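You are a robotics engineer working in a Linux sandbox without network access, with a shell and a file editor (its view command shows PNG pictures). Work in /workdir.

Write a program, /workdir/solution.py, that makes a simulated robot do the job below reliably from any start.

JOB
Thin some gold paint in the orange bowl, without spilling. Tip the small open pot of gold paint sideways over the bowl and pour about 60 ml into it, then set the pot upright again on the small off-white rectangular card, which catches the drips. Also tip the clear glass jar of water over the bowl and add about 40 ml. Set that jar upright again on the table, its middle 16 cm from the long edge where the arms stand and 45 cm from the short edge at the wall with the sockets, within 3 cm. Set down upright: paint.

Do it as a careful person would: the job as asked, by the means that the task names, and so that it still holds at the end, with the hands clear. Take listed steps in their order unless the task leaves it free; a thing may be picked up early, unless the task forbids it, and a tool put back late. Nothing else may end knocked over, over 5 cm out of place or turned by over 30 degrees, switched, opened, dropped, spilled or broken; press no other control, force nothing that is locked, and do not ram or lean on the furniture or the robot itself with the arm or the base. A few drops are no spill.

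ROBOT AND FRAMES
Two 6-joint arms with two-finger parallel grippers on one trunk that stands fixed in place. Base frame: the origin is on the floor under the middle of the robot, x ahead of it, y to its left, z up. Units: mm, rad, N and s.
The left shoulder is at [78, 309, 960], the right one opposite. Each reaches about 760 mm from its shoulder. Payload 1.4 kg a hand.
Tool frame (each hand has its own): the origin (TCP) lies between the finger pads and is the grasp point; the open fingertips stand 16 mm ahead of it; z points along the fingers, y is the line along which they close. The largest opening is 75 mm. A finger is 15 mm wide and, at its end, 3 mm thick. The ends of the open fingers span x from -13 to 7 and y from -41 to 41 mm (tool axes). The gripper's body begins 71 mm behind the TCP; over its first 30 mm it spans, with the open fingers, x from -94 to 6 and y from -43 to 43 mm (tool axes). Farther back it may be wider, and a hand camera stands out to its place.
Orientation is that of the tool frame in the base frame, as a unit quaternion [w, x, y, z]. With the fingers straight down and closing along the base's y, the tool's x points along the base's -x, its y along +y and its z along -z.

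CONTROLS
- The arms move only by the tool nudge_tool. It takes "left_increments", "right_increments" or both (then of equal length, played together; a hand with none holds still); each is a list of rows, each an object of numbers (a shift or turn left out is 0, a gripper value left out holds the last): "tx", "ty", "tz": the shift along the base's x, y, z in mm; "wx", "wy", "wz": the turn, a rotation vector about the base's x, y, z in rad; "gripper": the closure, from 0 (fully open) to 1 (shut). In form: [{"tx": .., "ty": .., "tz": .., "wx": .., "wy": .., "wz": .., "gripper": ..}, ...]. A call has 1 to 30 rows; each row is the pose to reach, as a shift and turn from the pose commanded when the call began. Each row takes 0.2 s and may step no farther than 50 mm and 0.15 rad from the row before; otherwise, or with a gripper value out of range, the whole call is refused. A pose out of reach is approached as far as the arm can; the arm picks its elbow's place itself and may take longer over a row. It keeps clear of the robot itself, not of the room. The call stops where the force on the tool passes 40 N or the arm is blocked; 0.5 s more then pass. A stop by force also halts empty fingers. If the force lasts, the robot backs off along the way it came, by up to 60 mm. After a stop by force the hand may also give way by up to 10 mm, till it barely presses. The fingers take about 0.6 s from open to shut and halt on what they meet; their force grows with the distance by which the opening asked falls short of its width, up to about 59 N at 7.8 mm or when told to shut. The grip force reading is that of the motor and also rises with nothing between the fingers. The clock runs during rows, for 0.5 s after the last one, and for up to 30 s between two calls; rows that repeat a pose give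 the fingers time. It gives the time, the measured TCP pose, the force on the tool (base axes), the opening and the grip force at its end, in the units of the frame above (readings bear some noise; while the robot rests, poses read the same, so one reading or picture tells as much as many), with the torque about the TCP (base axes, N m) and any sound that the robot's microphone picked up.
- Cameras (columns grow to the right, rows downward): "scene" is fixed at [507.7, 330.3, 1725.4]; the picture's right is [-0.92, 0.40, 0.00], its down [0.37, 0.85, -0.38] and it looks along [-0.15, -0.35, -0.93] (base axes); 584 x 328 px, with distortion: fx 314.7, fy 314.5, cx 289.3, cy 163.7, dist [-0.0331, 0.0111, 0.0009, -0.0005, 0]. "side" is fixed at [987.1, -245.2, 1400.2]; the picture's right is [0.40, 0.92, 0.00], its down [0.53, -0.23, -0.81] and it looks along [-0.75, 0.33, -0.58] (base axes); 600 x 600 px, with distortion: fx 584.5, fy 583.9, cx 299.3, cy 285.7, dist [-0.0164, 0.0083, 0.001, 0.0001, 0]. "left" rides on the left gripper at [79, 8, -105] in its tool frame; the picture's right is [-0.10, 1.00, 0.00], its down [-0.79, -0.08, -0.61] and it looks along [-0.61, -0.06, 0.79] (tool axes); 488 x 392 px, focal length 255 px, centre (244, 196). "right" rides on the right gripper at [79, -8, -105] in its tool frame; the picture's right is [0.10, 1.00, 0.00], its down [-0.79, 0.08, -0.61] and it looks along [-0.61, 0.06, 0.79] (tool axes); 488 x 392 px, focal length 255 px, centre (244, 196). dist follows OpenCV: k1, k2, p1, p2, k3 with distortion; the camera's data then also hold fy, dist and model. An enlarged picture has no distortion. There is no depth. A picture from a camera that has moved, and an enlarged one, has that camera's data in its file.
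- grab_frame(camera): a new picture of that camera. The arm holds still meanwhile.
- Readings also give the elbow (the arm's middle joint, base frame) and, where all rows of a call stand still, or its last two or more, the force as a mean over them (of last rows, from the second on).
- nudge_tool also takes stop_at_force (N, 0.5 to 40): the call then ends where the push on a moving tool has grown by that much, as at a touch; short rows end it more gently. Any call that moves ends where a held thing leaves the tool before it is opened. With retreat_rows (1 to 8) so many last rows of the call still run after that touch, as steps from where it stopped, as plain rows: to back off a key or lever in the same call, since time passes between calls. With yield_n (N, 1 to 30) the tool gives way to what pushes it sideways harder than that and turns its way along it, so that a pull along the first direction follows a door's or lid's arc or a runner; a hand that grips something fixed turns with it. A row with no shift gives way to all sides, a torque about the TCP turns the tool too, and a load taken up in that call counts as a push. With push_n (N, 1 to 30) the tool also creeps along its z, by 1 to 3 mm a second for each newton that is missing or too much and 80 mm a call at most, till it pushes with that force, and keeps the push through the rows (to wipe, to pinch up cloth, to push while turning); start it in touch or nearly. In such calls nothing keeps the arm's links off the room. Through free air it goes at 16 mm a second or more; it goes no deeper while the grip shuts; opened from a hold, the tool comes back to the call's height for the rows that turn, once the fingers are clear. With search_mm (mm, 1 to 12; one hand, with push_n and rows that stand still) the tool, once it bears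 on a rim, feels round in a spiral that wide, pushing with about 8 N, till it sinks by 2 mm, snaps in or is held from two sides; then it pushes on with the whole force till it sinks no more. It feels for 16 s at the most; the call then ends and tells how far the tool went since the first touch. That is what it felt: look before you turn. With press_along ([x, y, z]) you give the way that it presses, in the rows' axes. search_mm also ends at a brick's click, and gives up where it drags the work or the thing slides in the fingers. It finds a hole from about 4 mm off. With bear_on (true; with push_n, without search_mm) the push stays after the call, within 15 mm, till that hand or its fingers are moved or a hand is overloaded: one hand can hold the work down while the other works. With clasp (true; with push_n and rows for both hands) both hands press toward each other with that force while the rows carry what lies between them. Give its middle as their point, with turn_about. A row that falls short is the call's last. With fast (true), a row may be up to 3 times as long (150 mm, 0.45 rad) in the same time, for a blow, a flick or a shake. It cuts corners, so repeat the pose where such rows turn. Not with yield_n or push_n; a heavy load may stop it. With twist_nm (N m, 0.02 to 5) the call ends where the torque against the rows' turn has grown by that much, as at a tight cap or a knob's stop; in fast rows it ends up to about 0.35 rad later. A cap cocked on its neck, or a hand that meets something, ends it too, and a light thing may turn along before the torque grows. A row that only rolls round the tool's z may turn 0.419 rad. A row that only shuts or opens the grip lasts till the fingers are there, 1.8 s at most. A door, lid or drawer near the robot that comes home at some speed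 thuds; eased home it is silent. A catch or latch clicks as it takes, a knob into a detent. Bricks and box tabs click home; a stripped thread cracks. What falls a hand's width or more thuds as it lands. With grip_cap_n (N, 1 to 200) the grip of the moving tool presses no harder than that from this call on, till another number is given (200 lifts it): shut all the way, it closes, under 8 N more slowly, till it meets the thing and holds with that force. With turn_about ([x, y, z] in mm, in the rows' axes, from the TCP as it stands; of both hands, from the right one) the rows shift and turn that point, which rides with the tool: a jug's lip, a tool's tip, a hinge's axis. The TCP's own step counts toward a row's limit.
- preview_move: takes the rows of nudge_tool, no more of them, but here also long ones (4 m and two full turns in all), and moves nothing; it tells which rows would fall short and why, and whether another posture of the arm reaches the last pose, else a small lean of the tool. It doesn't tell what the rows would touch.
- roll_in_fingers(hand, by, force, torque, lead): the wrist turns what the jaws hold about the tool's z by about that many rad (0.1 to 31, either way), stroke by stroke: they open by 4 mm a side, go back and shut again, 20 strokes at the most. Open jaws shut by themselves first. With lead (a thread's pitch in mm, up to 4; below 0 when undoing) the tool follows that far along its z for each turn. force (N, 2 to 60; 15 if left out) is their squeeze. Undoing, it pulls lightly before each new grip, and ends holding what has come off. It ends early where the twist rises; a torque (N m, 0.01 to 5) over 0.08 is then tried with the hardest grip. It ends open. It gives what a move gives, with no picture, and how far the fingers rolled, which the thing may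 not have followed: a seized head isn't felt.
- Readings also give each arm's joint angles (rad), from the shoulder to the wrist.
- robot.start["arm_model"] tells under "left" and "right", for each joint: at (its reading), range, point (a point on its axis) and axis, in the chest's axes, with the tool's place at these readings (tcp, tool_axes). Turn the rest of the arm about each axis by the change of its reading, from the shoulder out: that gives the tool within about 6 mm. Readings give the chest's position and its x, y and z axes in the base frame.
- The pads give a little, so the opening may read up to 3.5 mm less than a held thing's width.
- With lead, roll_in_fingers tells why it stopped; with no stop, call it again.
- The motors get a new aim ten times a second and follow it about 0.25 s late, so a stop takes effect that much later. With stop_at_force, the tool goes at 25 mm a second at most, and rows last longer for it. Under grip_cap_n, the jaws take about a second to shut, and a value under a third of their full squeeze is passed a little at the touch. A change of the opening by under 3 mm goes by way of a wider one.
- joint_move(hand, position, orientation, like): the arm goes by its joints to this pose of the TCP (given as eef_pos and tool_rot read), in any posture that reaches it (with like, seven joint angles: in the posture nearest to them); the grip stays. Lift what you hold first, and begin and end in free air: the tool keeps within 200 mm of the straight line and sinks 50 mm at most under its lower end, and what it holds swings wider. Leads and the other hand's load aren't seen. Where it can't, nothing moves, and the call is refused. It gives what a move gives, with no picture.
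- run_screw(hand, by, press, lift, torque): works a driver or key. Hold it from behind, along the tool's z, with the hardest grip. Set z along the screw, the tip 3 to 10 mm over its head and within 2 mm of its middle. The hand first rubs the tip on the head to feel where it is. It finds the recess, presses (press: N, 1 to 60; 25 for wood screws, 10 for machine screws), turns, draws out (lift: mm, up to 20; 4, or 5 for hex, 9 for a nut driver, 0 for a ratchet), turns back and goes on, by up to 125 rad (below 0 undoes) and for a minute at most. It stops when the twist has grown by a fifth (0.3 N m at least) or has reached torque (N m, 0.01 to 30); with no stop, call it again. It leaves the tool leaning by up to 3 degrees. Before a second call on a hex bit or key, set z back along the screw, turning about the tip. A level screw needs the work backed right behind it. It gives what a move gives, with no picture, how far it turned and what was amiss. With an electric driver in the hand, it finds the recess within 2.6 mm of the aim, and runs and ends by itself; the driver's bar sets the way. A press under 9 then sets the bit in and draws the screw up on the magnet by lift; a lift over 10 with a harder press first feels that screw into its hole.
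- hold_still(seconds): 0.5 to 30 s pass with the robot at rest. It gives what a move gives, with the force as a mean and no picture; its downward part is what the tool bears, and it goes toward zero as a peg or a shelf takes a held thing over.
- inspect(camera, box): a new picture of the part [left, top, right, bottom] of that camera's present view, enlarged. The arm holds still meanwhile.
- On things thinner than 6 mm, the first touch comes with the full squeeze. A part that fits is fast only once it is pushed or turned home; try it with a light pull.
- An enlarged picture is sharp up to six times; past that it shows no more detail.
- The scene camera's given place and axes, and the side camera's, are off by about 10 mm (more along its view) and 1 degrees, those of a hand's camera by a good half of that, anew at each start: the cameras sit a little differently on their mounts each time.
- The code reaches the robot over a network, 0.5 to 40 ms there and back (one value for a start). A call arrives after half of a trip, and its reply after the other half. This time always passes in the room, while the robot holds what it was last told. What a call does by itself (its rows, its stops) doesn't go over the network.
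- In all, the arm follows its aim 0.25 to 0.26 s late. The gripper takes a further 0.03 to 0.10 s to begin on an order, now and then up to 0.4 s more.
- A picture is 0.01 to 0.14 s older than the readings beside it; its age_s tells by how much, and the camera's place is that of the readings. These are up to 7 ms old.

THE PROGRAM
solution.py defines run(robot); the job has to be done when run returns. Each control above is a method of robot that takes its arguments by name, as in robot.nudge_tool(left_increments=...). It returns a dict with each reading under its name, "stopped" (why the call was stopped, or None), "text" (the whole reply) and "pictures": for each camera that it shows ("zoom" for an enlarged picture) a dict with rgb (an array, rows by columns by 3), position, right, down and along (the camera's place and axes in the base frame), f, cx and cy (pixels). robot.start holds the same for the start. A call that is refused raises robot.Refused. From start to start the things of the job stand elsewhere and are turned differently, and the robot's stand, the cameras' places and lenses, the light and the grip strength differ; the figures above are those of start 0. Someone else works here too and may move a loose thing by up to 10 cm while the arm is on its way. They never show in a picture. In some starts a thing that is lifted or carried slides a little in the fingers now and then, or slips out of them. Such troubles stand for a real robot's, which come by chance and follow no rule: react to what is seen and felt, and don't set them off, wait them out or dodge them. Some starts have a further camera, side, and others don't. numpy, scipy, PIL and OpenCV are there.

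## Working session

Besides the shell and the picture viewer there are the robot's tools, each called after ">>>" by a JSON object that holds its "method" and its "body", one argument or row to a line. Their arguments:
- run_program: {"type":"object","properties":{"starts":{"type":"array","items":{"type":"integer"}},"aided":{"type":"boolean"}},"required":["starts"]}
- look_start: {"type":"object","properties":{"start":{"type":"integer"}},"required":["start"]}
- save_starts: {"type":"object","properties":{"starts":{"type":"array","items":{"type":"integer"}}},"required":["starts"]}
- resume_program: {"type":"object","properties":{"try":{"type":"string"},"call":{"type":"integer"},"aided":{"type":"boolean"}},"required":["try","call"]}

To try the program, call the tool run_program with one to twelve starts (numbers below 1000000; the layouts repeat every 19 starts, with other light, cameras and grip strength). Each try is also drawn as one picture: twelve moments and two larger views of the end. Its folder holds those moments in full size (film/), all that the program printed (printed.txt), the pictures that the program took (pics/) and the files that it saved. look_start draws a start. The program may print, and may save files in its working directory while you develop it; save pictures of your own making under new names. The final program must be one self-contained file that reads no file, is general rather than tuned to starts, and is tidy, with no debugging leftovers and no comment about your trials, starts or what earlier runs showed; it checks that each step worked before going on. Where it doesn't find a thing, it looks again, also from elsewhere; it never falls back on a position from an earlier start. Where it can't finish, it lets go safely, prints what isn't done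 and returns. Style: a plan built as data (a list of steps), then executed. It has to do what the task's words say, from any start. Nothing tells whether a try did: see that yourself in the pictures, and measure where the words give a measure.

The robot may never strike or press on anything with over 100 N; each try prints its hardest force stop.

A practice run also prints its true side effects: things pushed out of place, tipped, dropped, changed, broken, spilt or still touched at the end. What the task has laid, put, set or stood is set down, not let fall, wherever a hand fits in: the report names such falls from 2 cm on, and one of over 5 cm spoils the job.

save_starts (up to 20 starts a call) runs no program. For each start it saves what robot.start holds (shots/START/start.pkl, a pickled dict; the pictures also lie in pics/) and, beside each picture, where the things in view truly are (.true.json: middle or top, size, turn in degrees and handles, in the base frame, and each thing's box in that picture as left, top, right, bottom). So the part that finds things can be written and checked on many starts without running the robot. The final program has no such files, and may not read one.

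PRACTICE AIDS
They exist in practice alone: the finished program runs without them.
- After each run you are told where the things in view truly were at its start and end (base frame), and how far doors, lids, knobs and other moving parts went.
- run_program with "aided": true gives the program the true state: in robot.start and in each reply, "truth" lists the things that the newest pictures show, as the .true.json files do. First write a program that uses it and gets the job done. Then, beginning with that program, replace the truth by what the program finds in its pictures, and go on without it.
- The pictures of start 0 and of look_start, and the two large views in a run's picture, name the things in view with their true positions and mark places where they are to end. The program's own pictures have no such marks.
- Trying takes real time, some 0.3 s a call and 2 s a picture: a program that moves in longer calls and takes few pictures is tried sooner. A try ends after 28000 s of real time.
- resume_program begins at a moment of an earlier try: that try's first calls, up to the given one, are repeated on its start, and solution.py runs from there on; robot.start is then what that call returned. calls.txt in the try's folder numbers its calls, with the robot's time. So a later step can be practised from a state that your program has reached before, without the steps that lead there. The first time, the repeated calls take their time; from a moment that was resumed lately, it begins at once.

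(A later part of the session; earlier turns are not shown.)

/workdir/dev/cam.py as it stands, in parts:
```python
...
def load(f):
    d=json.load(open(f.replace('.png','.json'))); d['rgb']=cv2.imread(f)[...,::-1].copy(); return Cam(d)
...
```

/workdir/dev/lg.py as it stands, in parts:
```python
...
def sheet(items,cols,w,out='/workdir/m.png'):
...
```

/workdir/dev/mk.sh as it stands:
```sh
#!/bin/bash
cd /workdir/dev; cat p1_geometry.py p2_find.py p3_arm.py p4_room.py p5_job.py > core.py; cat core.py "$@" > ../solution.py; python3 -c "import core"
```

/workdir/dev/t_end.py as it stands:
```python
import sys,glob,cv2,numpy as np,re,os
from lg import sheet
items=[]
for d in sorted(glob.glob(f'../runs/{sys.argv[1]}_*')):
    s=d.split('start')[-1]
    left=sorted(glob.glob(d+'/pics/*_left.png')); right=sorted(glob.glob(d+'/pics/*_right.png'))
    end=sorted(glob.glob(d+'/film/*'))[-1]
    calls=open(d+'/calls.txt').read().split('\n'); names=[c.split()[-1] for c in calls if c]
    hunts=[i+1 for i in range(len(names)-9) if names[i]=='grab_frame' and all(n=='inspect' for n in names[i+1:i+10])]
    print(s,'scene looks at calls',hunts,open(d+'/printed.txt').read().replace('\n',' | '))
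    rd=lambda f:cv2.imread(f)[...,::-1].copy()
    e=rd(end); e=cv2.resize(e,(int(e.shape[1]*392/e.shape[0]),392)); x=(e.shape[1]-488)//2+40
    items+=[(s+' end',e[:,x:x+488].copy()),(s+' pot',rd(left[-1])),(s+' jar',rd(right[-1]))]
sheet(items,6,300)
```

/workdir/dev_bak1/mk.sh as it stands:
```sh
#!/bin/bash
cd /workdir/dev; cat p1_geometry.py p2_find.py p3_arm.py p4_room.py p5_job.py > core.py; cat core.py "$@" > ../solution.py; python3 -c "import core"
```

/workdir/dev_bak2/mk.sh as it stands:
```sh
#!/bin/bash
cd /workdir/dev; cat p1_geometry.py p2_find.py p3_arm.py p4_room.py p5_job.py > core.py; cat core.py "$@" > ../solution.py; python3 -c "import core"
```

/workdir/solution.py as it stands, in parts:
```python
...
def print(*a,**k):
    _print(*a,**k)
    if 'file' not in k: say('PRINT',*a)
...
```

>>> {"method": "run_program", "body": {
  "starts": [204,207,208,209,210,212,213],
  "aided": true
}}

```text
start 204: the program ran to its end; ended at 143 s after 74 calls; force stops 0; side effects: paint jar tipped; spilled 46 ml or g; paint jar is still touched; something was spilt; picture: runs/062_start204/film.png
truly, at the start (base frame, mm): poster paint jar middle [428.0, 214.0, 793.0], turned -33.0 degrees; bead bowl middle [441.0, 29.0, 775.0], turned -14.0 degrees; cardboard gift tag middle [474.0, 327.0, 751.0], turned 62.0 degrees; rinsing jar middle [322.0, -144.0, 795.0], turned 113.0 degrees; craft table front top [395.0, 120.0, 750.0], turned -90.0 degrees; lid middle [330.0, 270.0, 757.0], turned -90.0 degrees
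truly, at the end (base frame, mm): poster paint jar middle [361.0, 444.0, 897.0], turned 59.0 degrees; bead bowl middle [441.0, 29.0, 775.0], turned -14.0 degrees; cardboard gift tag middle [474.0, 327.0, 751.0], turned 62.0 degrees; rinsing jar middle [322.0, -144.0, 795.0], turned 113.0 degrees; craft table front top [395.0, 120.0, 750.0], turned -90.0 degrees; lid middle [330.0, 270.0, 757.0], turned -90.0 degrees; plain cardboard petal middle [603.0, 625.0, 751.0], turned -76.0 degrees; socket switch middle [602.0, -608.0, 920.0], turned to 0.0 degrees (shut 0.0, open 16.0); cream board disc middle [702.0, 405.0, 751.0], turned -90.0 degrees; mirror piece middle [556.0, 751.0, 755.0], turned -44.0 degrees; mirror piece middle [622.0, 709.0, 755.0], turned 29.0 degrees; mirror piece middle [592.0, 743.0, 755.0], turned 46.0 degrees; mirror tray middle [590.0, 762.0, 759.0], turned -87.0 degrees; mirror piece middle [617.0, 763.0, 755.0], turned -4.0 degrees; glue gun plug middle [690.0, -607.0, 920.0], turned 180.0 degrees
truly, parts that move: socket switch turns from 0 (shut) to 16 (open) degrees: 0 at the start, 0 to 0 on the way, 0 at the end; glue gun stand turns from 0 (shut) to 135 (open) degrees: -0 at the start, -0 to -0 on the way, -0 at the end; glue gun trigger turns from 0 (shut) to 16 (open) degrees: -0 at the start, -0 to -0 on the way, -0 at the end; glue gun switch slides from 0 (shut) to 9 (open) mm: -0 at the start, -0 to -0 on the way, -0 at the end
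The level shows about 62 ml poured from the paint pot.
80.3>80.3 g52 e51 80.1>80.0 g62 e54
Done.

start 207: the program ran to its end; ended at 117 s after 59 calls; force stops 0; side effects: paint jar tipped; spilled 44 ml or g; paint jar is still touched; something was spilt; picture: runs/062_start207/film.png
truly, at the start (base frame, mm): poster paint jar middle [523.0, 133.0, 793.0], turned 50.0 degrees; bead bowl middle [460.0, -16.0, 775.0], turned 170.0 degrees; cardboard gift tag middle [478.0, 254.0, 751.0], turned 83.0 degrees; rinsing jar middle [405.0, -254.0, 795.0], turned 122.0 degrees; craft table front top [445.0, 70.0, 750.0], turned -90.0 degrees; lid middle [380.0, 220.0, 757.0], turned -90.0 degrees
truly, at the end (base frame, mm): poster paint jar middle [429.0, 442.0, 896.0], turned 14.0 degrees; bead bowl middle [460.0, -16.0, 775.0], turned 170.0 degrees; cardboard gift tag middle [478.0, 254.0, 751.0], turned 83.0 degrees; rinsing jar middle [405.0, -254.0, 795.0], turned 122.0 degrees; craft table front top [445.0, 70.0, 750.0], turned -90.0 degrees; lid middle [380.0, 220.0, 757.0], turned -90.0 degrees; plain cardboard petal middle [654.0, 575.0, 751.0], turned -76.0 degrees; cream board disc middle [752.0, 355.0, 751.0], turned -90.0 degrees; mirror tray middle [640.0, 712.0, 759.0], turned -87.0 degrees; paste dish middle [755.0, 667.0, 766.0], turned -90.0 degrees; plain cardboard petal middle [794.0, 578.0, 751.0], turned -98.0 degrees; socket switch middle [652.0, -658.0, 920.0], turned to 0.0 degrees (shut 0.0, open 16.0)
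truly, parts that move: socket switch turns from 0 (shut) to 16 (open) degrees: 0 at the start, 0 to 0 on the way, 0 at the end; glue gun trigger turns from 0 (shut) to 16 (open) degrees: -0 at the start, -0 to -0 on the way, -0 at the end; glue gun stand turns from 0 (shut) to 135 (open) degrees: -0 at the start, -0 to -0 on the way, -0 at the end; glue gun switch slides from 0 (shut) to 9 (open) mm: -0 at the start, -0 to -0 on the way, -0 at the end
The level shows about 60 ml poured from the paint pot.
80.3>80.1 g60 e55
Done.

start 208: the program ran to its end; ended at 123 s after 60 calls; force stops 0; side effects: paint jar tipped; spilled 44 ml or g; paint jar is still touched; something was spilt; picture: runs/062_start208/film.png
truly, at the start (base frame, mm): poster paint jar middle [456.0, 44.0, 793.0], turned 132.0 degrees; bead bowl middle [604.0, -28.0, 775.0], turned -73.0 degrees; cardboard gift tag middle [555.0, 307.0, 751.0], turned 92.0 degrees; rinsing jar middle [404.0, -247.0, 795.0], turned 121.0 degrees; craft table front top [495.0, 70.0, 750.0], turned -90.0 degrees; lid middle [430.0, 220.0, 757.0], turned -90.0 degrees
truly, at the end (base frame, mm): poster paint jar middle [469.0, 433.0, 891.0], turned -125.0 degrees; bead bowl middle [604.0, -28.0, 775.0], turned -73.0 degrees; cardboard gift tag middle [555.0, 307.0, 751.0], turned 92.0 degrees; rinsing jar middle [404.0, -247.0, 795.0], turned 121.0 degrees; craft table front top [495.0, 70.0, 750.0], turned -90.0 degrees; lid middle [430.0, 220.0, 757.0], turned -90.0 degrees; plain cardboard petal middle [704.0, 575.0, 751.0], turned -76.0 degrees; cream board disc middle [802.0, 355.0, 751.0], turned -90.0 degrees; mirror tray middle [690.0, 712.0, 759.0], turned -87.0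 degrees; paste dish middle [805.0, 667.0, 766.0], turned -90.0 degrees; plain cardboard petal middle [844.0, 578.0, 751.0], turned -98.0 degrees
truly, parts that move: socket switch turns from 0 (shut) to 16 (open) degrees: 0 at the start, 0 to 0 on the way, 0 at the end; glue gun trigger turns from 0 (shut) to 16 (open) degrees: -0 at the start, -0 to -0 on the way, -0 at the end; glue gun stand turns from 0 (shut) to 135 (open) degrees: -0 at the start, -0 to -0 on the way, -0 at the end; glue gun switch slides from 0 (shut) to 9 (open) mm: -0 at the start, -0 to -0 on the way, -0 at the end
The level shows about 57 ml poured from the paint pot.
80.3>80.0 g57 e59
Done.

start 209: the program ran to its end; ended at 121 s after 60 calls; force stops 0; side effects: paint jar tipped; spilled 47 ml or g; paint jar is still touched; something was spilt; picture: runs/062_start209/film.png
truly, at the start (base frame, mm): poster paint jar middle [506.0, 75.0, 793.0], turned 27.0 degrees; bead bowl middle [372.0, -78.0, 775.0], turned 0.0 degrees; cardboard gift tag middle [535.0, 270.0, 751.0], turned -113.0 degrees; rinsing jar middle [373.0, -270.0, 795.0], turned -104.0 degrees; craft table front top [445.0, 20.0, 750.0], turned -90.0 degrees; lid middle [380.0, 170.0, 757.0], turned -90.0 degrees
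truly, at the end (base frame, mm): poster paint jar middle [427.0, 390.0, 889.0], turned -115.0 degrees; bead bowl middle [372.0, -78.0, 775.0], turned 0.0 degrees; cardboard gift tag middle [535.0, 270.0, 751.0], turned -113.0 degrees; rinsing jar middle [373.0, -270.0, 795.0], turned -104.0 degrees; craft table front top [445.0, 20.0, 750.0], turned -90.0 degrees; lid middle [380.0, 170.0, 757.0], turned -90.0 degrees; plain cardboard petal middle [654.0, 525.0, 751.0], turned -76.0 degrees; cream board disc middle [752.0, 305.0, 751.0], turned -90.0 degrees; socket switch middle [652.0, -708.0, 920.0], turned to 0.0 degrees (shut 0.0, open 16.0)
truly, parts that move: socket switch turns from 0 (shut) to 16 (open) degrees: 0 at the start, 0 to 0 on the way, 0 at the end; glue gun trigger turns from 0 (shut) to 16 (open) degrees: -0 at the start, -0 to -0 on the way, -0 at the end; glue gun stand turns from 0 (shut) to 135 (open) degrees: -0 at the start, -0 to -0 on the way, -0 at the end
The level shows about 59 ml poured from the paint pot.
80.3>80.3 g59 e60
Done.

start 210: the program ran to its end; ended at 119 s after 60 calls; force stops 0; side effects: paint jar tipped; spilled 45 ml or g; paint jar is still touched; something was spilt; picture: runs/062_start210/film.png
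truly, at the start (base frame, mm): poster paint jar middle [568.0, 73.0, 793.0], turned 158.0 degrees; bead bowl middle [535.0, -65.0, 775.0], turned 96.0 degrees; cardboard gift tag middle [574.0, 214.0, 751.0], turned 110.0 degrees; rinsing jar middle [410.0, -217.0, 795.0], turned 32.0 degrees; craft table front top [495.0, 70.0, 750.0], turned -90.0 degrees; lid middle [430.0, 220.0, 757.0], turned -90.0 degrees
truly, at the end (base frame, mm): poster paint jar middle [486.0, 444.0, 890.0], turned -144.0 degrees; bead bowl middle [535.0, -65.0, 775.0], turned 96.0 degrees; cardboard gift tag middle [574.0, 214.0, 751.0], turned 110.0 degrees; rinsing jar middle [410.0, -217.0, 795.0], turned 32.0 degrees; craft table front top [495.0, 70.0, 750.0], turned -90.0 degrees; lid middle [430.0, 220.0, 757.0], turned -90.0 degrees; plain cardboard petal middle [704.0, 575.0, 751.0], turned -76.0 degrees; cream board disc middle [802.0, 355.0, 751.0], turned -90.0 degrees; mirror tray middle [690.0, 712.0, 759.0], turned -87.0 degrees
truly, parts that move: socket switch turns from 0 (shut) to 16 (open) degrees: 0 at the start, 0 to 0 on the way, 0 at the end; glue gun switch slides from 0 (shut) to 9 (open) mm: -0 at the start, -0 to -0 on the way, -0 at the end; glue gun trigger turns from 0 (shut) to 16 (open) degrees: -0 at the start, -0 to -0 on the way, -0 at the end; glue gun stand turns from 0 (shut) to 135 (open) degrees: -0 at the start, -0 to -0 on the way, -0 at the end
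The level shows about 60 ml poured from the paint pot.
80.3>80.6 g60 e61
Done.

start 212: the program ran to its end; ended at 121 s after 60 calls; force stops 0; side effects: paint jar tipped; spilled 49 ml or g; paint jar is still touched; something was spilt; picture: runs/062_start212/film.png
truly, at the start (base frame, mm): poster paint jar middle [504.0, 88.0, 793.0], turned 29.0 degrees; bead bowl middle [514.0, -149.0, 775.0], turned 27.0 degrees; cardboard gift tag middle [543.0, 256.0, 751.0], turned 110.0 degrees; rinsing jar middle [382.0, -245.0, 795.0], turned -88.0 degrees; craft table front top [445.0, 20.0, 750.0], turned -90.0 degrees; lid middle [380.0, 170.0, 757.0], turned -90.0 degrees
truly, at the end (base frame, mm): poster paint jar middle [428.0, 451.0, 898.0], turned 26.0 degrees; bead bowl middle [514.0, -149.0, 775.0], turned 27.0 degrees; cardboard gift tag middle [543.0, 256.0, 751.0], turned 110.0 degrees; rinsing jar middle [382.0, -245.0, 795.0], turned -88.0 degrees; craft table front top [445.0, 20.0, 750.0], turned -90.0 degrees; plain cardboard petal middle [654.0, 525.0, 751.0], turned -76.0 degrees; lid middle [380.0, 170.0, 757.0], turned -90.0 degrees; cream board disc middle [752.0, 305.0, 751.0], turned -90.0 degrees; paste dish middle [755.0, 617.0, 766.0], turned -90.0 degrees; plain cardboard petal middle [794.0, 528.0, 751.0], turned -98.0 degrees
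truly, parts that move: socket switch turns from 0 (shut) to 16 (open) degrees: 0 at the start, 0 to 0 on the way, 0 at the end; glue gun trigger turns from 0 (shut) to 16 (open) degrees: -0 at the start, -0 to -0 on the way, -0 at the end; glue gun stand turns from 0 (shut) to 135 (open) degrees: -0 at the start, -0 to -0 on the way, -0 at the end; glue gun switch slides from 0 (shut) to 9 (open) mm: -0 at the start, -0 to -0 on the way, -0 at the end
The level shows about 52 ml poured from the paint pot.
80.3>80.2 g52 e60
Done.

start 213: the program ran to its end; ended at 143 s after 79 calls; force stops 0; side effects: paint jar tipped; spilled 46 ml or g; paint jar is still touched; something was spilt; picture: runs/062_start213/film.png
truly, at the start (base frame, mm): poster paint jar middle [394.0, 49.0, 793.0], turned 51.0 degrees; bead bowl middle [472.0, -87.0, 775.0], turned 14.0 degrees; cardboard gift tag middle [505.0, 191.0, 751.0], turned 114.0 degrees; rinsing jar middle [367.0, -307.0, 795.0], turned -168.0 degrees; craft table front top [445.0, 20.0, 750.0], turned -90.0 degrees; lid middle [380.0, 170.0, 757.0], turned -90.0 degrees
truly, at the end (base frame, mm): poster paint jar middle [432.0, 405.0, 896.0], turned -158.0 degrees; bead bowl middle [472.0, -87.0, 775.0], turned 14.0 degrees; cardboard gift tag middle [505.0, 191.0, 751.0], turned 114.0 degrees; rinsing jar middle [367.0, -307.0, 795.0], turned -168.0 degrees; craft table front top [445.0, 20.0, 750.0], turned -90.0 degrees; lid middle [380.0, 170.0, 757.0], turned -90.0 degrees; plain cardboard petal middle [654.0, 525.0, 751.0], turned -76.0 degrees; mirror tray middle [640.0, 662.0, 759.0], turned -87.0 degrees; cream board disc middle [752.0, 305.0, 751.0], turned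 -90.0 degrees; paste dish middle [755.0, 617.0, 766.0], turned -90.0 degrees; plain cardboard petal middle [794.0, 528.0, 751.0], turned -98.0 degrees
truly, parts that move: socket switch turns from 0 (shut) to 16 (open) degrees: 0 at the start, 0 to 0 on the way, 0 at the end; glue gun trigger turns from 0 (shut) to 16 (open) degrees: -0 at the start, -0 to -0 on the way, -0 at the end; glue gun stand turns from 0 (shut) to 135 (open) degrees: -0 at the start, -0 to -0 on the way, -0 at the end; glue gun switch slides from 0 (shut) to 9 (open) mm: -0 at the start, -0 to -0 on the way, -0 at the end
Trouble in the step 'pick up the paint pot': the left arm stopped short: stopped in row 8 (left hand): the held thing left the tool; the commanded pose is now the measured one.
The level shows about 52 ml poured from the paint pot.
80.3>80.1 g52 e60
Done.
```

```bash
cd /workdir/dev; ./mk.sh; md5sum ../solution.py ../dev_bak2/final_v4.py; python3 - <<'E'
import pickle
L=pickle.load(open('../runs/061_start208/log.pkl','rb'))
print([(l['tag'][-12:],[t['centre'] for t in (l['truth'] or []) if t['name']=='rinsing jar']) for l in L if 'pick_up' in l['tag']][:6])
E
grep -B3 "seems to" ../runs/061_start208/log.txt | cut -c1-150
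```

```text
34be82530439af33562903c74db39149  ../solution.py
34be82530439af33562903c74db39149  ../dev_bak2/final_v4.py
[('te>look_down', [[404.0, -247.0, 795.0]]), ('pick_up', [[404.0, -247.0, 795.0]]), ('pick_up', [[404.0, -247.0, 795.0]]), ('te>look_down', [[404.0, -247.0, 795.0]]), ('pick_up', [[404.0, -247.0, 795.0]]), ('pick_up', [[404.0, -247.0, 795.0]])]
  46  38.8   move r 7 [ 366. -267.  830.] err [ 1.3 -0.7  2.8] lat -1.1 [ 0.  -0.2  0.2] F [0.6, -1.3, 1.6] 75.0
  47  38.8 look 7 pick_up 7 True gap 75.0
  47  38.8   fit glimpse ['water jar'] 21 [ 0.8 -0.5  0. ] 0.17
  47  38.8 PRINT Trouble in the step 'pick up the water jar': the water jar seems to have been moved.
```

>>> {"method": "run_program", "body": {
  "starts": [214,215,216,217,218,219,220,221,222,5001,77003,912345]
}}

```text
start 214: the program ran to its end; ended at 253 s after 174 calls; force stops 0; side effects: none; picture: runs/063_start214/film.png
truly, at the start (base frame, mm): poster paint jar middle [450.0, 100.0, 793.0], turned -90.0 degrees; bead bowl middle [433.0, -28.0, 775.0], turned -59.0 degrees; cardboard gift tag middle [438.0, 299.0, 751.0], turned 66.0 degrees; rinsing jar middle [357.0, -315.0, 795.0], turned 80.0 degrees; craft table front top [395.0, 70.0, 750.0], turned -90.0 degrees; lid middle [330.0, 220.0, 757.0], turned -90.0 degrees; glue gun stand middle [643.0, -143.0, 766.0], turned to -0.0 degrees (shut 0.0, open 135.0); loaded glue stick middle [703.0, -237.0, 868.0], turned 124.0 degrees; glue gun middle [681.0, -204.0, 778.0], turned 124.0 degrees; plain cardboard petal middle [604.0, 575.0, 751.0], turned -76.0 degrees; glue gun trigger middle [689.0, -217.0, 794.0], turned to -0.0 degrees (shut 0.0, open 16.0)
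truly, at the end (base frame, mm): poster paint jar middle [437.0, 298.0, 795.0], turned -40.0 degrees; bead bowl middle [433.0, -28.0, 775.0], turned -59.0 degrees; cardboard gift tag middle [438.0, 299.0, 751.0], turned 66.0 degrees; rinsing jar middle [433.0, -237.0, 795.0], turned 155.0 degrees; craft table front top [395.0, 70.0, 750.0], turned -90.0 degrees; lid middle [330.0, 220.0, 757.0], turned -90.0 degrees; socket switch middle [602.0, -658.0, 920.0], turned to 0.0 degrees (shut 0.0, open 16.0)
truly, parts that move: glue gun stand turns from 0 (shut) to 135 (open) degrees: -0 at the start, -0 to -0 on the way, -0 at the end; glue gun trigger turns from 0 (shut) to 16 (open) degrees: -0 at the start, -0 to -0 on the way, -0 at the end; socket switch turns from 0 (shut) to 16 (open) degrees: 0 at the start, 0 to 0 on the way, 0 at the end; glue gun switch slides from 0 (shut) to 9 (open) mm: -0 at the start, -0 to -0 on the way, -0 at the end
Trouble in the step 'pick up the paint pot': the paint pot seems to have been moved.
The level shows about 53 ml poured from the paint pot.
Trouble in the step 'pour 40 ml of water into the bowl': the water jar has slipped in the fingers.
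The level shows about 38 ml poured from the water jar.
Done.

start 215: the program ran to its end; ended at 163 s after 115 calls; force stops 0; side effects: none; picture: runs/063_start215/film.png
truly, at the start (base frame, mm): poster paint jar middle [517.0, 79.0, 793.0], turned 90.0 degrees; bead bowl middle [487.0, -78.0, 775.0], turned 52.0 degrees; cardboard gift tag middle [467.0, 225.0, 751.0], turned -46.0 degrees; rinsing jar middle [358.0, -275.0, 795.0], turned 144.0 degrees; craft table front top [395.0, 70.0, 750.0], turned -90.0 degrees; lid middle [330.0, 220.0, 757.0], turned -90.0 degrees; glue gun switch middle [675.0, -228.0, 839.0], slid to -0.0 (shut 0.0, open 9.0); glue gun stand middle [643.0, -143.0, 766.0], turned to -0.0 degrees (shut 0.0, open 135.0); loaded glue stick middle [703.0, -237.0, 868.0], turned 124.0 degrees; glue gun middle [681.0, -204.0, 778.0], turned 124.0 degrees; plain cardboard petal middle [604.0, 575.0, 751.0], turned -76.0 degrees
truly, at the end (base frame, mm): poster paint jar middle [467.0, 225.0, 795.0], turned 114.0 degrees; bead bowl middle [487.0, -78.0, 775.0], turned 52.0 degrees; cardboard gift tag middle [467.0, 225.0, 751.0], turned -46.0 degrees; rinsing jar middle [432.0, -235.0, 795.0], turned 103.0 degrees; craft table front top [395.0, 70.0, 750.0], turned -90.0 degrees; lid middle [330.0, 220.0, 757.0], turned -90.0 degrees; socket switch middle [602.0, -658.0, 920.0], turned to 0.0 degrees (shut 0.0, open 16.0)
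truly, parts that move: glue gun switch slides from 0 (shut) to 9 (open) mm: -0 at the start, -0 to -0 on the way, -0 at the end; glue gun stand turns from 0 (shut) to 135 (open) degrees: -0 at the start, -0 to -0 on the way, -0 at the end; socket switch turns from 0 (shut) to 16 (open) degrees: 0 at the start, 0 to 0 on the way, 0 at the end; glue gun trigger turns from 0 (shut) to 16 (open) degrees: -0 at the start, -0 to -0 on the way, -0 at the end
The level shows about 54 ml poured from the paint pot.
The level shows about 38 ml poured from the water jar.
Done.

start 216: the program ran to its end; ended at 173 s after 115 calls; force stops 0; side effects: none; picture: runs/063_start216/film.png
truly, at the start (base frame, mm): poster paint jar middle [512.0, -27.0, 793.0], turned 156.0 degrees; bead bowl middle [351.0, -91.0, 775.0], turned -26.0 degrees; cardboard gift tag middle [467.0, 205.0, 751.0], turned -101.0 degrees; rinsing jar middle [334.0, -357.0, 795.0], turned 54.0 degrees; craft table front top [395.0, 20.0, 750.0], turned -90.0 degrees; lid middle [330.0, 170.0, 757.0], turned -90.0 degrees; plain cardboard petal middle [604.0, 525.0, 751.0], turned -76.0 degrees; glue gun stand middle [643.0, -193.0, 766.0], turned to -0.0 degrees (shut 0.0, open 135.0)
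truly, at the end (base frame, mm): poster paint jar middle [466.0, 205.0, 795.0], turned -180.0 degrees; bead bowl middle [351.0, -91.0, 775.0], turned -26.0 degrees; cardboard gift tag middle [467.0, 205.0, 751.0], turned -101.0 degrees; rinsing jar middle [431.0, -288.0, 795.0], turned 122.0 degrees; craft table front top [395.0, 20.0, 750.0], turned -90.0 degrees; socket switch middle [602.0, -708.0, 920.0], turned to 0.0 degrees (shut 0.0, open 16.0); lid middle [330.0, 170.0, 757.0], turned -90.0 degrees
truly, parts that move: glue gun stand turns from 0 (shut) to 135 (open) degrees: -0 at the start, -0 to -0 on the way, -0 at the end; socket switch turns from 0 (shut) to 16 (open) degrees: 0 at the start, 0 to 0 on the way, 0 at the end; glue gun switch slides from 0 (shut) to 9 (open) mm: -0 at the start, -0 to -0 on the way, -0 at the end; glue gun trigger turns from 0 (shut) to 16 (open) degrees: -0 at the start, -0 to -0 on the way, -0 at the end
The level shows about 59 ml poured from the paint pot.
The level shows about 36 ml poured from the water jar.
Done.

start 217: the program ran to its end; ended at 162 s after 114 calls; force stops 0; side effects: none; picture: runs/063_start217/film.png
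truly, at the start (base frame, mm): poster paint jar middle [471.0, 97.0, 793.0], turned -179.0 degrees; bead bowl middle [325.0, -58.0, 775.0], turned -77.0 degrees; cardboard gift tag middle [448.0, 259.0, 751.0], turned 61.0 degrees; rinsing jar middle [329.0, -213.0, 795.0], turned 155.0 degrees; craft table front top [395.0, 70.0, 750.0], turned -90.0 degrees; lid middle [330.0, 220.0, 757.0], turned -90.0 degrees; glue gun stand middle [643.0, -143.0, 766.0], turned to -0.0 degrees (shut 0.0, open 135.0); plain cardboard petal middle [604.0, 575.0, 751.0], turned -76.0 degrees; loaded glue stick middle [703.0, -237.0, 868.0], turned 124.0 degrees; glue gun middle [681.0, -204.0, 778.0], turned 124.0 degrees
truly, at the end (base frame, mm): poster paint jar middle [447.0, 258.0, 795.0], turned -166.0 degrees; bead bowl middle [325.0, -58.0, 775.0], turned -77.0 degrees; cardboard gift tag middle [448.0, 259.0, 751.0], turned 61.0 degrees; rinsing jar middle [431.0, -233.0, 795.0], turned 101.0 degrees; craft table front top [395.0, 70.0, 750.0], turned -90.0 degrees; socket switch middle [602.0, -658.0, 920.0], turned to 0.0 degrees (shut 0.0, open 16.0); lid middle [330.0, 220.0, 757.0], turned -90.0 degrees
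truly, parts that move: glue gun stand turns from 0 (shut) to 135 (open) degrees: -0 at the start, -0 to -0 on the way, -0 at the end; socket switch turns from 0 (shut) to 16 (open) degrees: 0 at the start, 0 to 0 on the way, 0 at the end; glue gun trigger turns from 0 (shut) to 16 (open) degrees: -0 at the start, -0 to -0 on the way, -0 at the end; glue gun switch slides from 0 (shut) to 9 (open) mm: -0 at the start, -0 to -0 on the way, -0 at the end
The level shows about 58 ml poured from the paint pot.
The level shows about 36 ml poured from the water jar.
Done.

start 218: the program ran to its end; ended at 167 s after 115 calls; force stops 0; side effects: none; picture: runs/063_start218/film.png
truly, at the start (base frame, mm): poster paint jar middle [614.0, 76.0, 793.0], turned 120.0 degrees; bead bowl middle [469.0, -35.0, 775.0], turned -104.0 degrees; cardboard gift tag middle [573.0, 246.0, 751.0], turned 39.0 degrees; rinsing jar middle [450.0, -288.0, 795.0], turned -113.0 degrees; craft table front top [495.0, 70.0, 750.0], turned -90.0 degrees; lid middle [430.0, 220.0, 757.0], turned -90.0 degrees
truly, at the end (base frame, mm): poster paint jar middle [573.0, 248.0, 795.0], turned 135.0 degrees; bead bowl middle [469.0, -35.0, 775.0], turned -104.0 degrees; cardboard gift tag middle [573.0, 246.0, 751.0], turned 39.0 degrees; rinsing jar middle [532.0, -228.0, 795.0], turned -105.0 degrees; craft table front top [495.0, 70.0, 750.0], turned -90.0 degrees; lid middle [430.0, 220.0, 757.0], turned -90.0 degrees
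truly, parts that move: glue gun switch slides from 0 (shut) to 9 (open) mm: -0 at the start, -0 to -0 on the way, -0 at the end; socket switch turns from 0 (shut) to 16 (open) degrees: 0 at the start, 0 to 0 on the way, 0 at the end; glue gun trigger turns from 0 (shut) to 16 (open) degrees: -0 at the start, -0 to -0 on the way, -0 at the end; glue gun stand turns from 0 (shut) to 135 (open) degrees: -0 at the start, -0 to -0 on the way, -0 at the end
The level shows about 60 ml poured from the paint pot.
The level shows about 39 ml poured from the water jar.
Done.

start 219: the program ran to its end; ended at 175 s after 129 calls; force stops 0; side effects: none; picture: runs/063_start219/film.png
truly, at the start (base frame, mm): poster paint jar middle [490.0, 86.0, 793.0], turned -13.0 degrees; bead bowl middle [455.0, -57.0, 775.0], turned 94.0 degrees; cardboard gift tag middle [523.0, 226.0, 751.0], turned 65.0 degrees; rinsing jar middle [415.0, -302.0, 795.0], turned 11.0 degrees; craft table front top [445.0, 70.0, 750.0], turned -90.0 degrees; lid middle [380.0, 220.0, 757.0], turned -90.0 degrees
truly, at the end (base frame, mm): poster paint jar middle [522.0, 225.0, 795.0], turned 6.0 degrees; bead bowl middle [455.0, -57.0, 775.0], turned 94.0 degrees; cardboard gift tag middle [523.0, 226.0, 751.0], turned 65.0 degrees; rinsing jar middle [476.0, -236.0, 795.0], turned -12.0 degrees; craft table front top [445.0, 70.0, 750.0], turned -90.0 degrees; lid middle [380.0, 220.0, 757.0], turned -90.0 degrees; socket switch middle [652.0, -658.0, 920.0], turned to 0.0 degrees (shut 0.0, open 16.0)
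truly, parts that move: socket switch turns from 0 (shut) to 16 (open) degrees: 0 at the start, 0 to 0 on the way, 0 at the end; glue gun switch slides from 0 (shut) to 9 (open) mm: -0 at the start, -0 to -0 on the way, -0 at the end; glue gun trigger turns from 0 (shut) to 16 (open) degrees: -0 at the start, -0 to -0 on the way, -0 at the end; glue gun stand turns from 0 (shut) to 135 (open) degrees: -0 at the start, -0 to -0 on the way, -0 at the end
The level shows about 62 ml poured from the paint pot.
The level shows about 41 ml poured from the water jar.
Done.

start 220: the program ran to its end; ended at 163 s after 115 calls; force stops 0; side effects: none; picture: runs/063_start220/film.png
truly, at the start (base frame, mm): poster paint jar middle [434.0, 92.0, 793.0], turned -142.0 degrees; bead bowl middle [482.0, -56.0, 775.0], turned 152.0 degrees; cardboard gift tag middle [429.0, 326.0, 751.0], turned -114.0 degrees; rinsing jar middle [326.0, -276.0, 795.0], turned -68.0 degrees; craft table front top [395.0, 70.0, 750.0], turned -90.0 degrees; lid middle [330.0, 220.0, 757.0], turned -90.0 degrees; glue gun stand middle [643.0, -143.0, 766.0], turned to -0.0 degrees (shut 0.0, open 135.0); loaded glue stick middle [703.0, -237.0, 868.0], turned 124.0 degrees; glue gun middle [681.0, -204.0, 778.0], turned 124.0 degrees; plain cardboard petal middle [604.0, 575.0, 751.0], turned -76.0 degrees
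truly, at the end (base frame, mm): poster paint jar middle [429.0, 326.0, 795.0], turned -101.0 degrees; bead bowl middle [482.0, -56.0, 775.0], turned 152.0 degrees; cardboard gift tag middle [429.0, 326.0, 751.0], turned -114.0 degrees; rinsing jar middle [433.0, -222.0, 795.0], turned -109.0 degrees; craft table front top [395.0, 70.0, 750.0], turned -90.0 degrees; socket switch middle [602.0, -658.0, 920.0], turned to 0.0 degrees (shut 0.0, open 16.0); lid middle [330.0, 220.0, 757.0], turned -90.0 degrees
truly, parts that move: glue gun stand turns from 0 (shut) to 135 (open) degrees: -0 at the start, -0 to -0 on the way, -0 at the end; socket switch turns from 0 (shut) to 16 (open) degrees: 0 at the start, 0 to 0 on the way, 0 at the end; glue gun switch slides from 0 (shut) to 9 (open) mm: -0 at the start, -0 to -0 on the way, -0 at the end; glue gun trigger turns from 0 (shut) to 16 (open) degrees: -0 at the start, -0 to -0 on the way, -0 at the end
The level shows about 54 ml poured from the paint pot.
The level shows about 39 ml poured from the water jar.
Done.

start 221: the program ran to its end; ended at 165 s after 114 calls; force stops 0; side effects: none; picture: runs/063_start221/film.png
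truly, at the start (base frame, mm): poster paint jar middle [497.0, 146.0, 793.0], turned 43.0 degrees; bead bowl middle [499.0, 17.0, 775.0], turned 103.0 degrees; cardboard gift tag middle [388.0, 380.0, 751.0], turned -124.0 degrees; rinsing jar middle [359.0, -168.0, 795.0], turned -95.0 degrees; craft table front top [395.0, 120.0, 750.0], turned -90.0 degrees; lid middle [330.0, 270.0, 757.0], turned -90.0 degrees
truly, at the end (base frame, mm): poster paint jar middle [389.0, 382.0, 795.0], turned 126.0 degrees; bead bowl middle [499.0, 17.0, 775.0], turned 103.0 degrees; cardboard gift tag middle [388.0, 380.0, 751.0], turned -124.0 degrees; rinsing jar middle [431.0, -185.0, 795.0], turned -128.0 degrees; craft table front top [395.0, 120.0, 750.0], turned -90.0 degrees; lid middle [330.0, 270.0, 757.0], turned -90.0 degrees; socket switch middle [602.0, -608.0, 920.0], turned to 0.0 degrees (shut 0.0, open 16.0); glue gun plug middle [690.0, -607.0, 920.0], turned 180.0 degrees
truly, parts that move: socket switch turns from 0 (shut) to 16 (open) degrees: 0 at the start, 0 to 0 on the way, 0 at the end; glue gun stand turns from 0 (shut) to 135 (open) degrees: -0 at the start, -0 to -0 on the way, -0 at the end; glue gun trigger turns from 0 (shut) to 16 (open) degrees: -0 at the start, -0 to -0 on the way, -0 at the end; glue gun switch slides from 0 (shut) to 9 (open) mm: -0 at the start, -0 to -0 on the way, -0 at the end
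The level shows about 62 ml poured from the paint pot.
The level shows about 46 ml poured from the water jar.
Done.

start 222: the program ran to its end; ended at 177 s after 129 calls; force stops 0; side effects: none; picture: runs/063_start222/film.png
truly, at the start (base frame, mm): poster paint jar middle [393.0, 129.0, 793.0], turned 62.0 degrees; bead bowl middle [421.0, -65.0, 775.0], turned 15.0 degrees; cardboard gift tag middle [527.0, 241.0, 751.0], turned 175.0 degrees; rinsing jar middle [356.0, -243.0, 795.0], turned 65.0 degrees; craft table front top [445.0, 70.0, 750.0], turned -90.0 degrees; lid middle [380.0, 220.0, 757.0], turned -90.0 degrees
truly, at the end (base frame, mm): poster paint jar middle [527.0, 240.0, 795.0], turned 98.0 degrees; bead bowl middle [421.0, -65.0, 775.0], turned 15.0 degrees; cardboard gift tag middle [527.0, 241.0, 751.0], turned 175.0 degrees; rinsing jar middle [481.0, -231.0, 795.0], turned 33.0 degrees; craft table front top [445.0, 70.0, 750.0], turned -90.0 degrees; lid middle [380.0, 220.0, 757.0], turned -90.0 degrees; socket switch middle [652.0, -658.0, 920.0], turned to 0.0 degrees (shut 0.0, open 16.0)
truly, parts that move: socket switch turns from 0 (shut) to 16 (open) degrees: 0 at the start, 0 to 0 on the way, 0 at the end; glue gun trigger turns from 0 (shut) to 16 (open) degrees: -0 at the start, -0 to -0 on the way, -0 at the end; glue gun stand turns from 0 (shut) to 135 (open) degrees: -0 at the start, -0 to -0 on the way, -0 at the end; glue gun switch slides from 0 (shut) to 9 (open) mm: -0 at the start, -0 to -0 on the way, -0 at the end
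The level shows about 60 ml poured from the paint pot.
The level shows about 39 ml poured from the water jar.
Done.

start 5001: the program ran to its end; ended at 187 s after 128 calls; force stops 0; side effects: none; picture: runs/063_start5001/film.png
truly, at the start (base frame, mm): poster paint jar middle [394.0, 49.0, 793.0], turned 51.0 degrees; bead bowl middle [472.0, -87.0, 775.0], turned 14.0 degrees; cardboard gift tag middle [505.0, 191.0, 751.0], turned 114.0 degrees; rinsing jar middle [367.0, -307.0, 795.0], turned -168.0 degrees; craft table front top [445.0, 20.0, 750.0], turned -90.0 degrees; lid middle [380.0, 170.0, 757.0], turned -90.0 degrees
truly, at the end (base frame, mm): poster paint jar middle [502.0, 192.0, 795.0], turned 92.0 degrees; bead bowl middle [472.0, -87.0, 775.0], turned 14.0 degrees; cardboard gift tag middle [505.0, 191.0, 751.0], turned 114.0 degrees; rinsing jar middle [479.0, -279.0, 795.0], turned -125.0 degrees; craft table front top [445.0, 20.0, 750.0], turned -90.0 degrees; lid middle [380.0, 170.0, 757.0], turned -90.0 degrees
truly, parts that move: glue gun trigger turns from 0 (shut) to 16 (open) degrees: -0 at the start, -0 to -0 on the way, -0 at the end; socket switch turns from 0 (shut) to 16 (open) degrees: 0 at the start, 0 to 0 on the way, 0 at the end; glue gun stand turns from 0 (shut) to 135 (open) degrees: -0 at the start, -0 to -0 on the way, -0 at the end; glue gun switch slides from 0 (shut) to 9 (open) mm: -0 at the start, -0 to -0 on the way, -0 at the end
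The level shows about 54 ml poured from the paint pot.
Trouble in the step 'pick up the water jar': the water jar seems to have been moved.
The level shows about 46 ml poured from the water jar.
Done.

start 77003: the program ran to its end; ended at 167 s after 115 calls; force stops 0; side effects: none; picture: runs/063_start77003/film.png
truly, at the start (base frame, mm): poster paint jar middle [512.0, 52.0, 793.0], turned -5.0 degrees; bead bowl middle [512.0, -87.0, 775.0], turned -69.0 degrees; cardboard gift tag middle [472.0, 263.0, 751.0], turned 0.0 degrees; rinsing jar middle [410.0, -266.0, 795.0], turned 162.0 degrees; craft table front top [445.0, 20.0, 750.0], turned -90.0 degrees; lid middle [380.0, 170.0, 757.0], turned -90.0 degrees
truly, at the end (base frame, mm): poster paint jar middle [472.0, 261.0, 795.0], turned 35.0 degrees; bead bowl middle [512.0, -87.0, 775.0], turned -69.0 degrees; cardboard gift tag middle [472.0, 263.0, 751.0], turned 0.0 degrees; rinsing jar middle [481.0, -274.0, 795.0], turned 135.0 degrees; craft table front top [445.0, 20.0, 750.0], turned -90.0 degrees; lid middle [380.0, 170.0, 757.0], turned -90.0 degrees
truly, parts that move: glue gun switch slides from 0 (shut) to 9 (open) mm: -0 at the start, -0 to -0 on the way, -0 at the end; glue gun trigger turns from 0 (shut) to 16 (open) degrees: -0 at the start, -0 to -0 on the way, -0 at the end; glue gun stand turns from 0 (shut) to 135 (open) degrees: -0 at the start, -0 to -0 on the way, -0 at the end; socket switch turns from 0 (shut) to 16 (open) degrees: 0 at the start, 0 to 0 on the way, 0 at the end
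The level shows about 58 ml poured from the paint pot.
The level shows about 39 ml poured from the water jar.
Done.

start 912345: the program ran to its end; ended at 166 s after 115 calls; force stops 0; side effects: none; picture: runs/063_start912345/film.png
truly, at the start (base frame, mm): poster paint jar middle [504.0, 88.0, 793.0], turned 29.0 degrees; bead bowl middle [514.0, -149.0, 775.0], turned 27.0 degrees; cardboard gift tag middle [543.0, 256.0, 751.0], turned 110.0 degrees; rinsing jar middle [382.0, -245.0, 795.0], turned -88.0 degrees; craft table front top [445.0, 20.0, 750.0], turned -90.0 degrees; lid middle [380.0, 170.0, 757.0], turned -90.0 degrees
truly, at the end (base frame, mm): poster paint jar middle [547.0, 256.0, 795.0], turned 49.0 degrees; bead bowl middle [514.0, -149.0, 775.0], turned 27.0 degrees; cardboard gift tag middle [543.0, 256.0, 751.0], turned 110.0 degrees; rinsing jar middle [481.0, -279.0, 795.0], turned -102.0 degrees; craft table front top [445.0, 20.0, 750.0], turned -90.0 degrees
truly, parts that move: socket switch turns from 0 (shut) to 16 (open) degrees: 0 at the start, 0 to 0 on the way, 0 at the end; glue gun trigger turns from 0 (shut) to 16 (open) degrees: -0 at the start, -0 to -0 on the way, -0 at the end; glue gun stand turns from 0 (shut) to 135 (open) degrees: -0 at the start, -0 to -0 on the way, -0 at the end; glue gun switch slides from 0 (shut) to 9 (open) mm: -0 at the start, -0 to -0 on the way, -0 at the end
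The level shows about 54 ml poured from the paint pot.
The level shows about 39 ml poured from the water jar.
Done.
```

```bash
cd /workdir/dev; python3 t_end.py 063 | cut -c1-40; cp ../m.png ../m1.png; python3 t_jarend.py 063 | sed 's/\[\[.*\]\]//'; PYTHONDONTWRITEBYTECODE=1 python3 t_remeasure.py 063 | sed 's/(score[^)]*)//g'; python3 - <<'E'
import cv2,glob
from lg import sheet
d='../runs/063_start214/pics/'
fs=sorted(glob.glob(d+'*_right.png')); L=sorted(glob.glob(d+'*_left.png'))
fs=L[1:7]+[f for f in fs if f>L[-1]][5:]
sheet([(f.split('/')[-1][:3],cv2.imread(f)[...,::-1].copy()) for f in fs],7,250)
E
```

```text
214 scene looks at calls [3] Trouble in 
215 scene looks at calls [3] The level s
216 scene looks at calls [3] The level s
217 scene looks at calls [3] The level s
218 scene looks at calls [3] The level s
219 scene looks at calls [3, 61] The lev
220 scene looks at calls [3] The level s
221 scene looks at calls [3] The level s
222 scene looks at calls [3, 61] The lev
5001 scene looks at calls [3] The level 
77003 scene looks at calls [3] The level
912345 scene looks at calls [3] The leve
214 ['53', '40', '38']  poured 49
215 ['54', '38']  poured 34
216 ['59', '36']  poured 36
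217 ['58', '36']  poured 33
218 ['60', '39']  poured 41
219 ['62', '41']  poured 37
220 ['54', '39']  poured 39
221 ['62', '46']  poured 39
222 ['60', '39']  poured 46
001 ['54', '46']  poured 41
003 ['58', '39']  poured 39
345 ['54', '39']  poured 40
214 ['53', '40', '38'] paint 74 / 76  | end 105 / 105 
215 ['54', '38'] paint 70 / 70  | end 105 / 105 
216 ['59', '36'] paint 86 / 84  | end 109 / 115 
217 ['58', '36'] paint 70 / 72  | end 103 / 105 
218 ['60', '39'] paint 76 / 76  | end 109 / 109 
219 ['62', '41'] paint 70 / 70  | end 115 / 123 
220 ['54', '39'] paint 70 / 72  | end 103 / 117 
221 ['62', '46'] paint 70 / 66  | end 105 / 103 
222 ['60', '39'] paint 86 / 84  | end 125 / 125 
5001 ['54', '46'] paint 74 / 70  | end 121 / 109 
77003 ['58', '39'] paint 74 / 74  | end 105 / 103 
912345 ['54', '39'] paint 66 / 68  | end 97 / 99 
```

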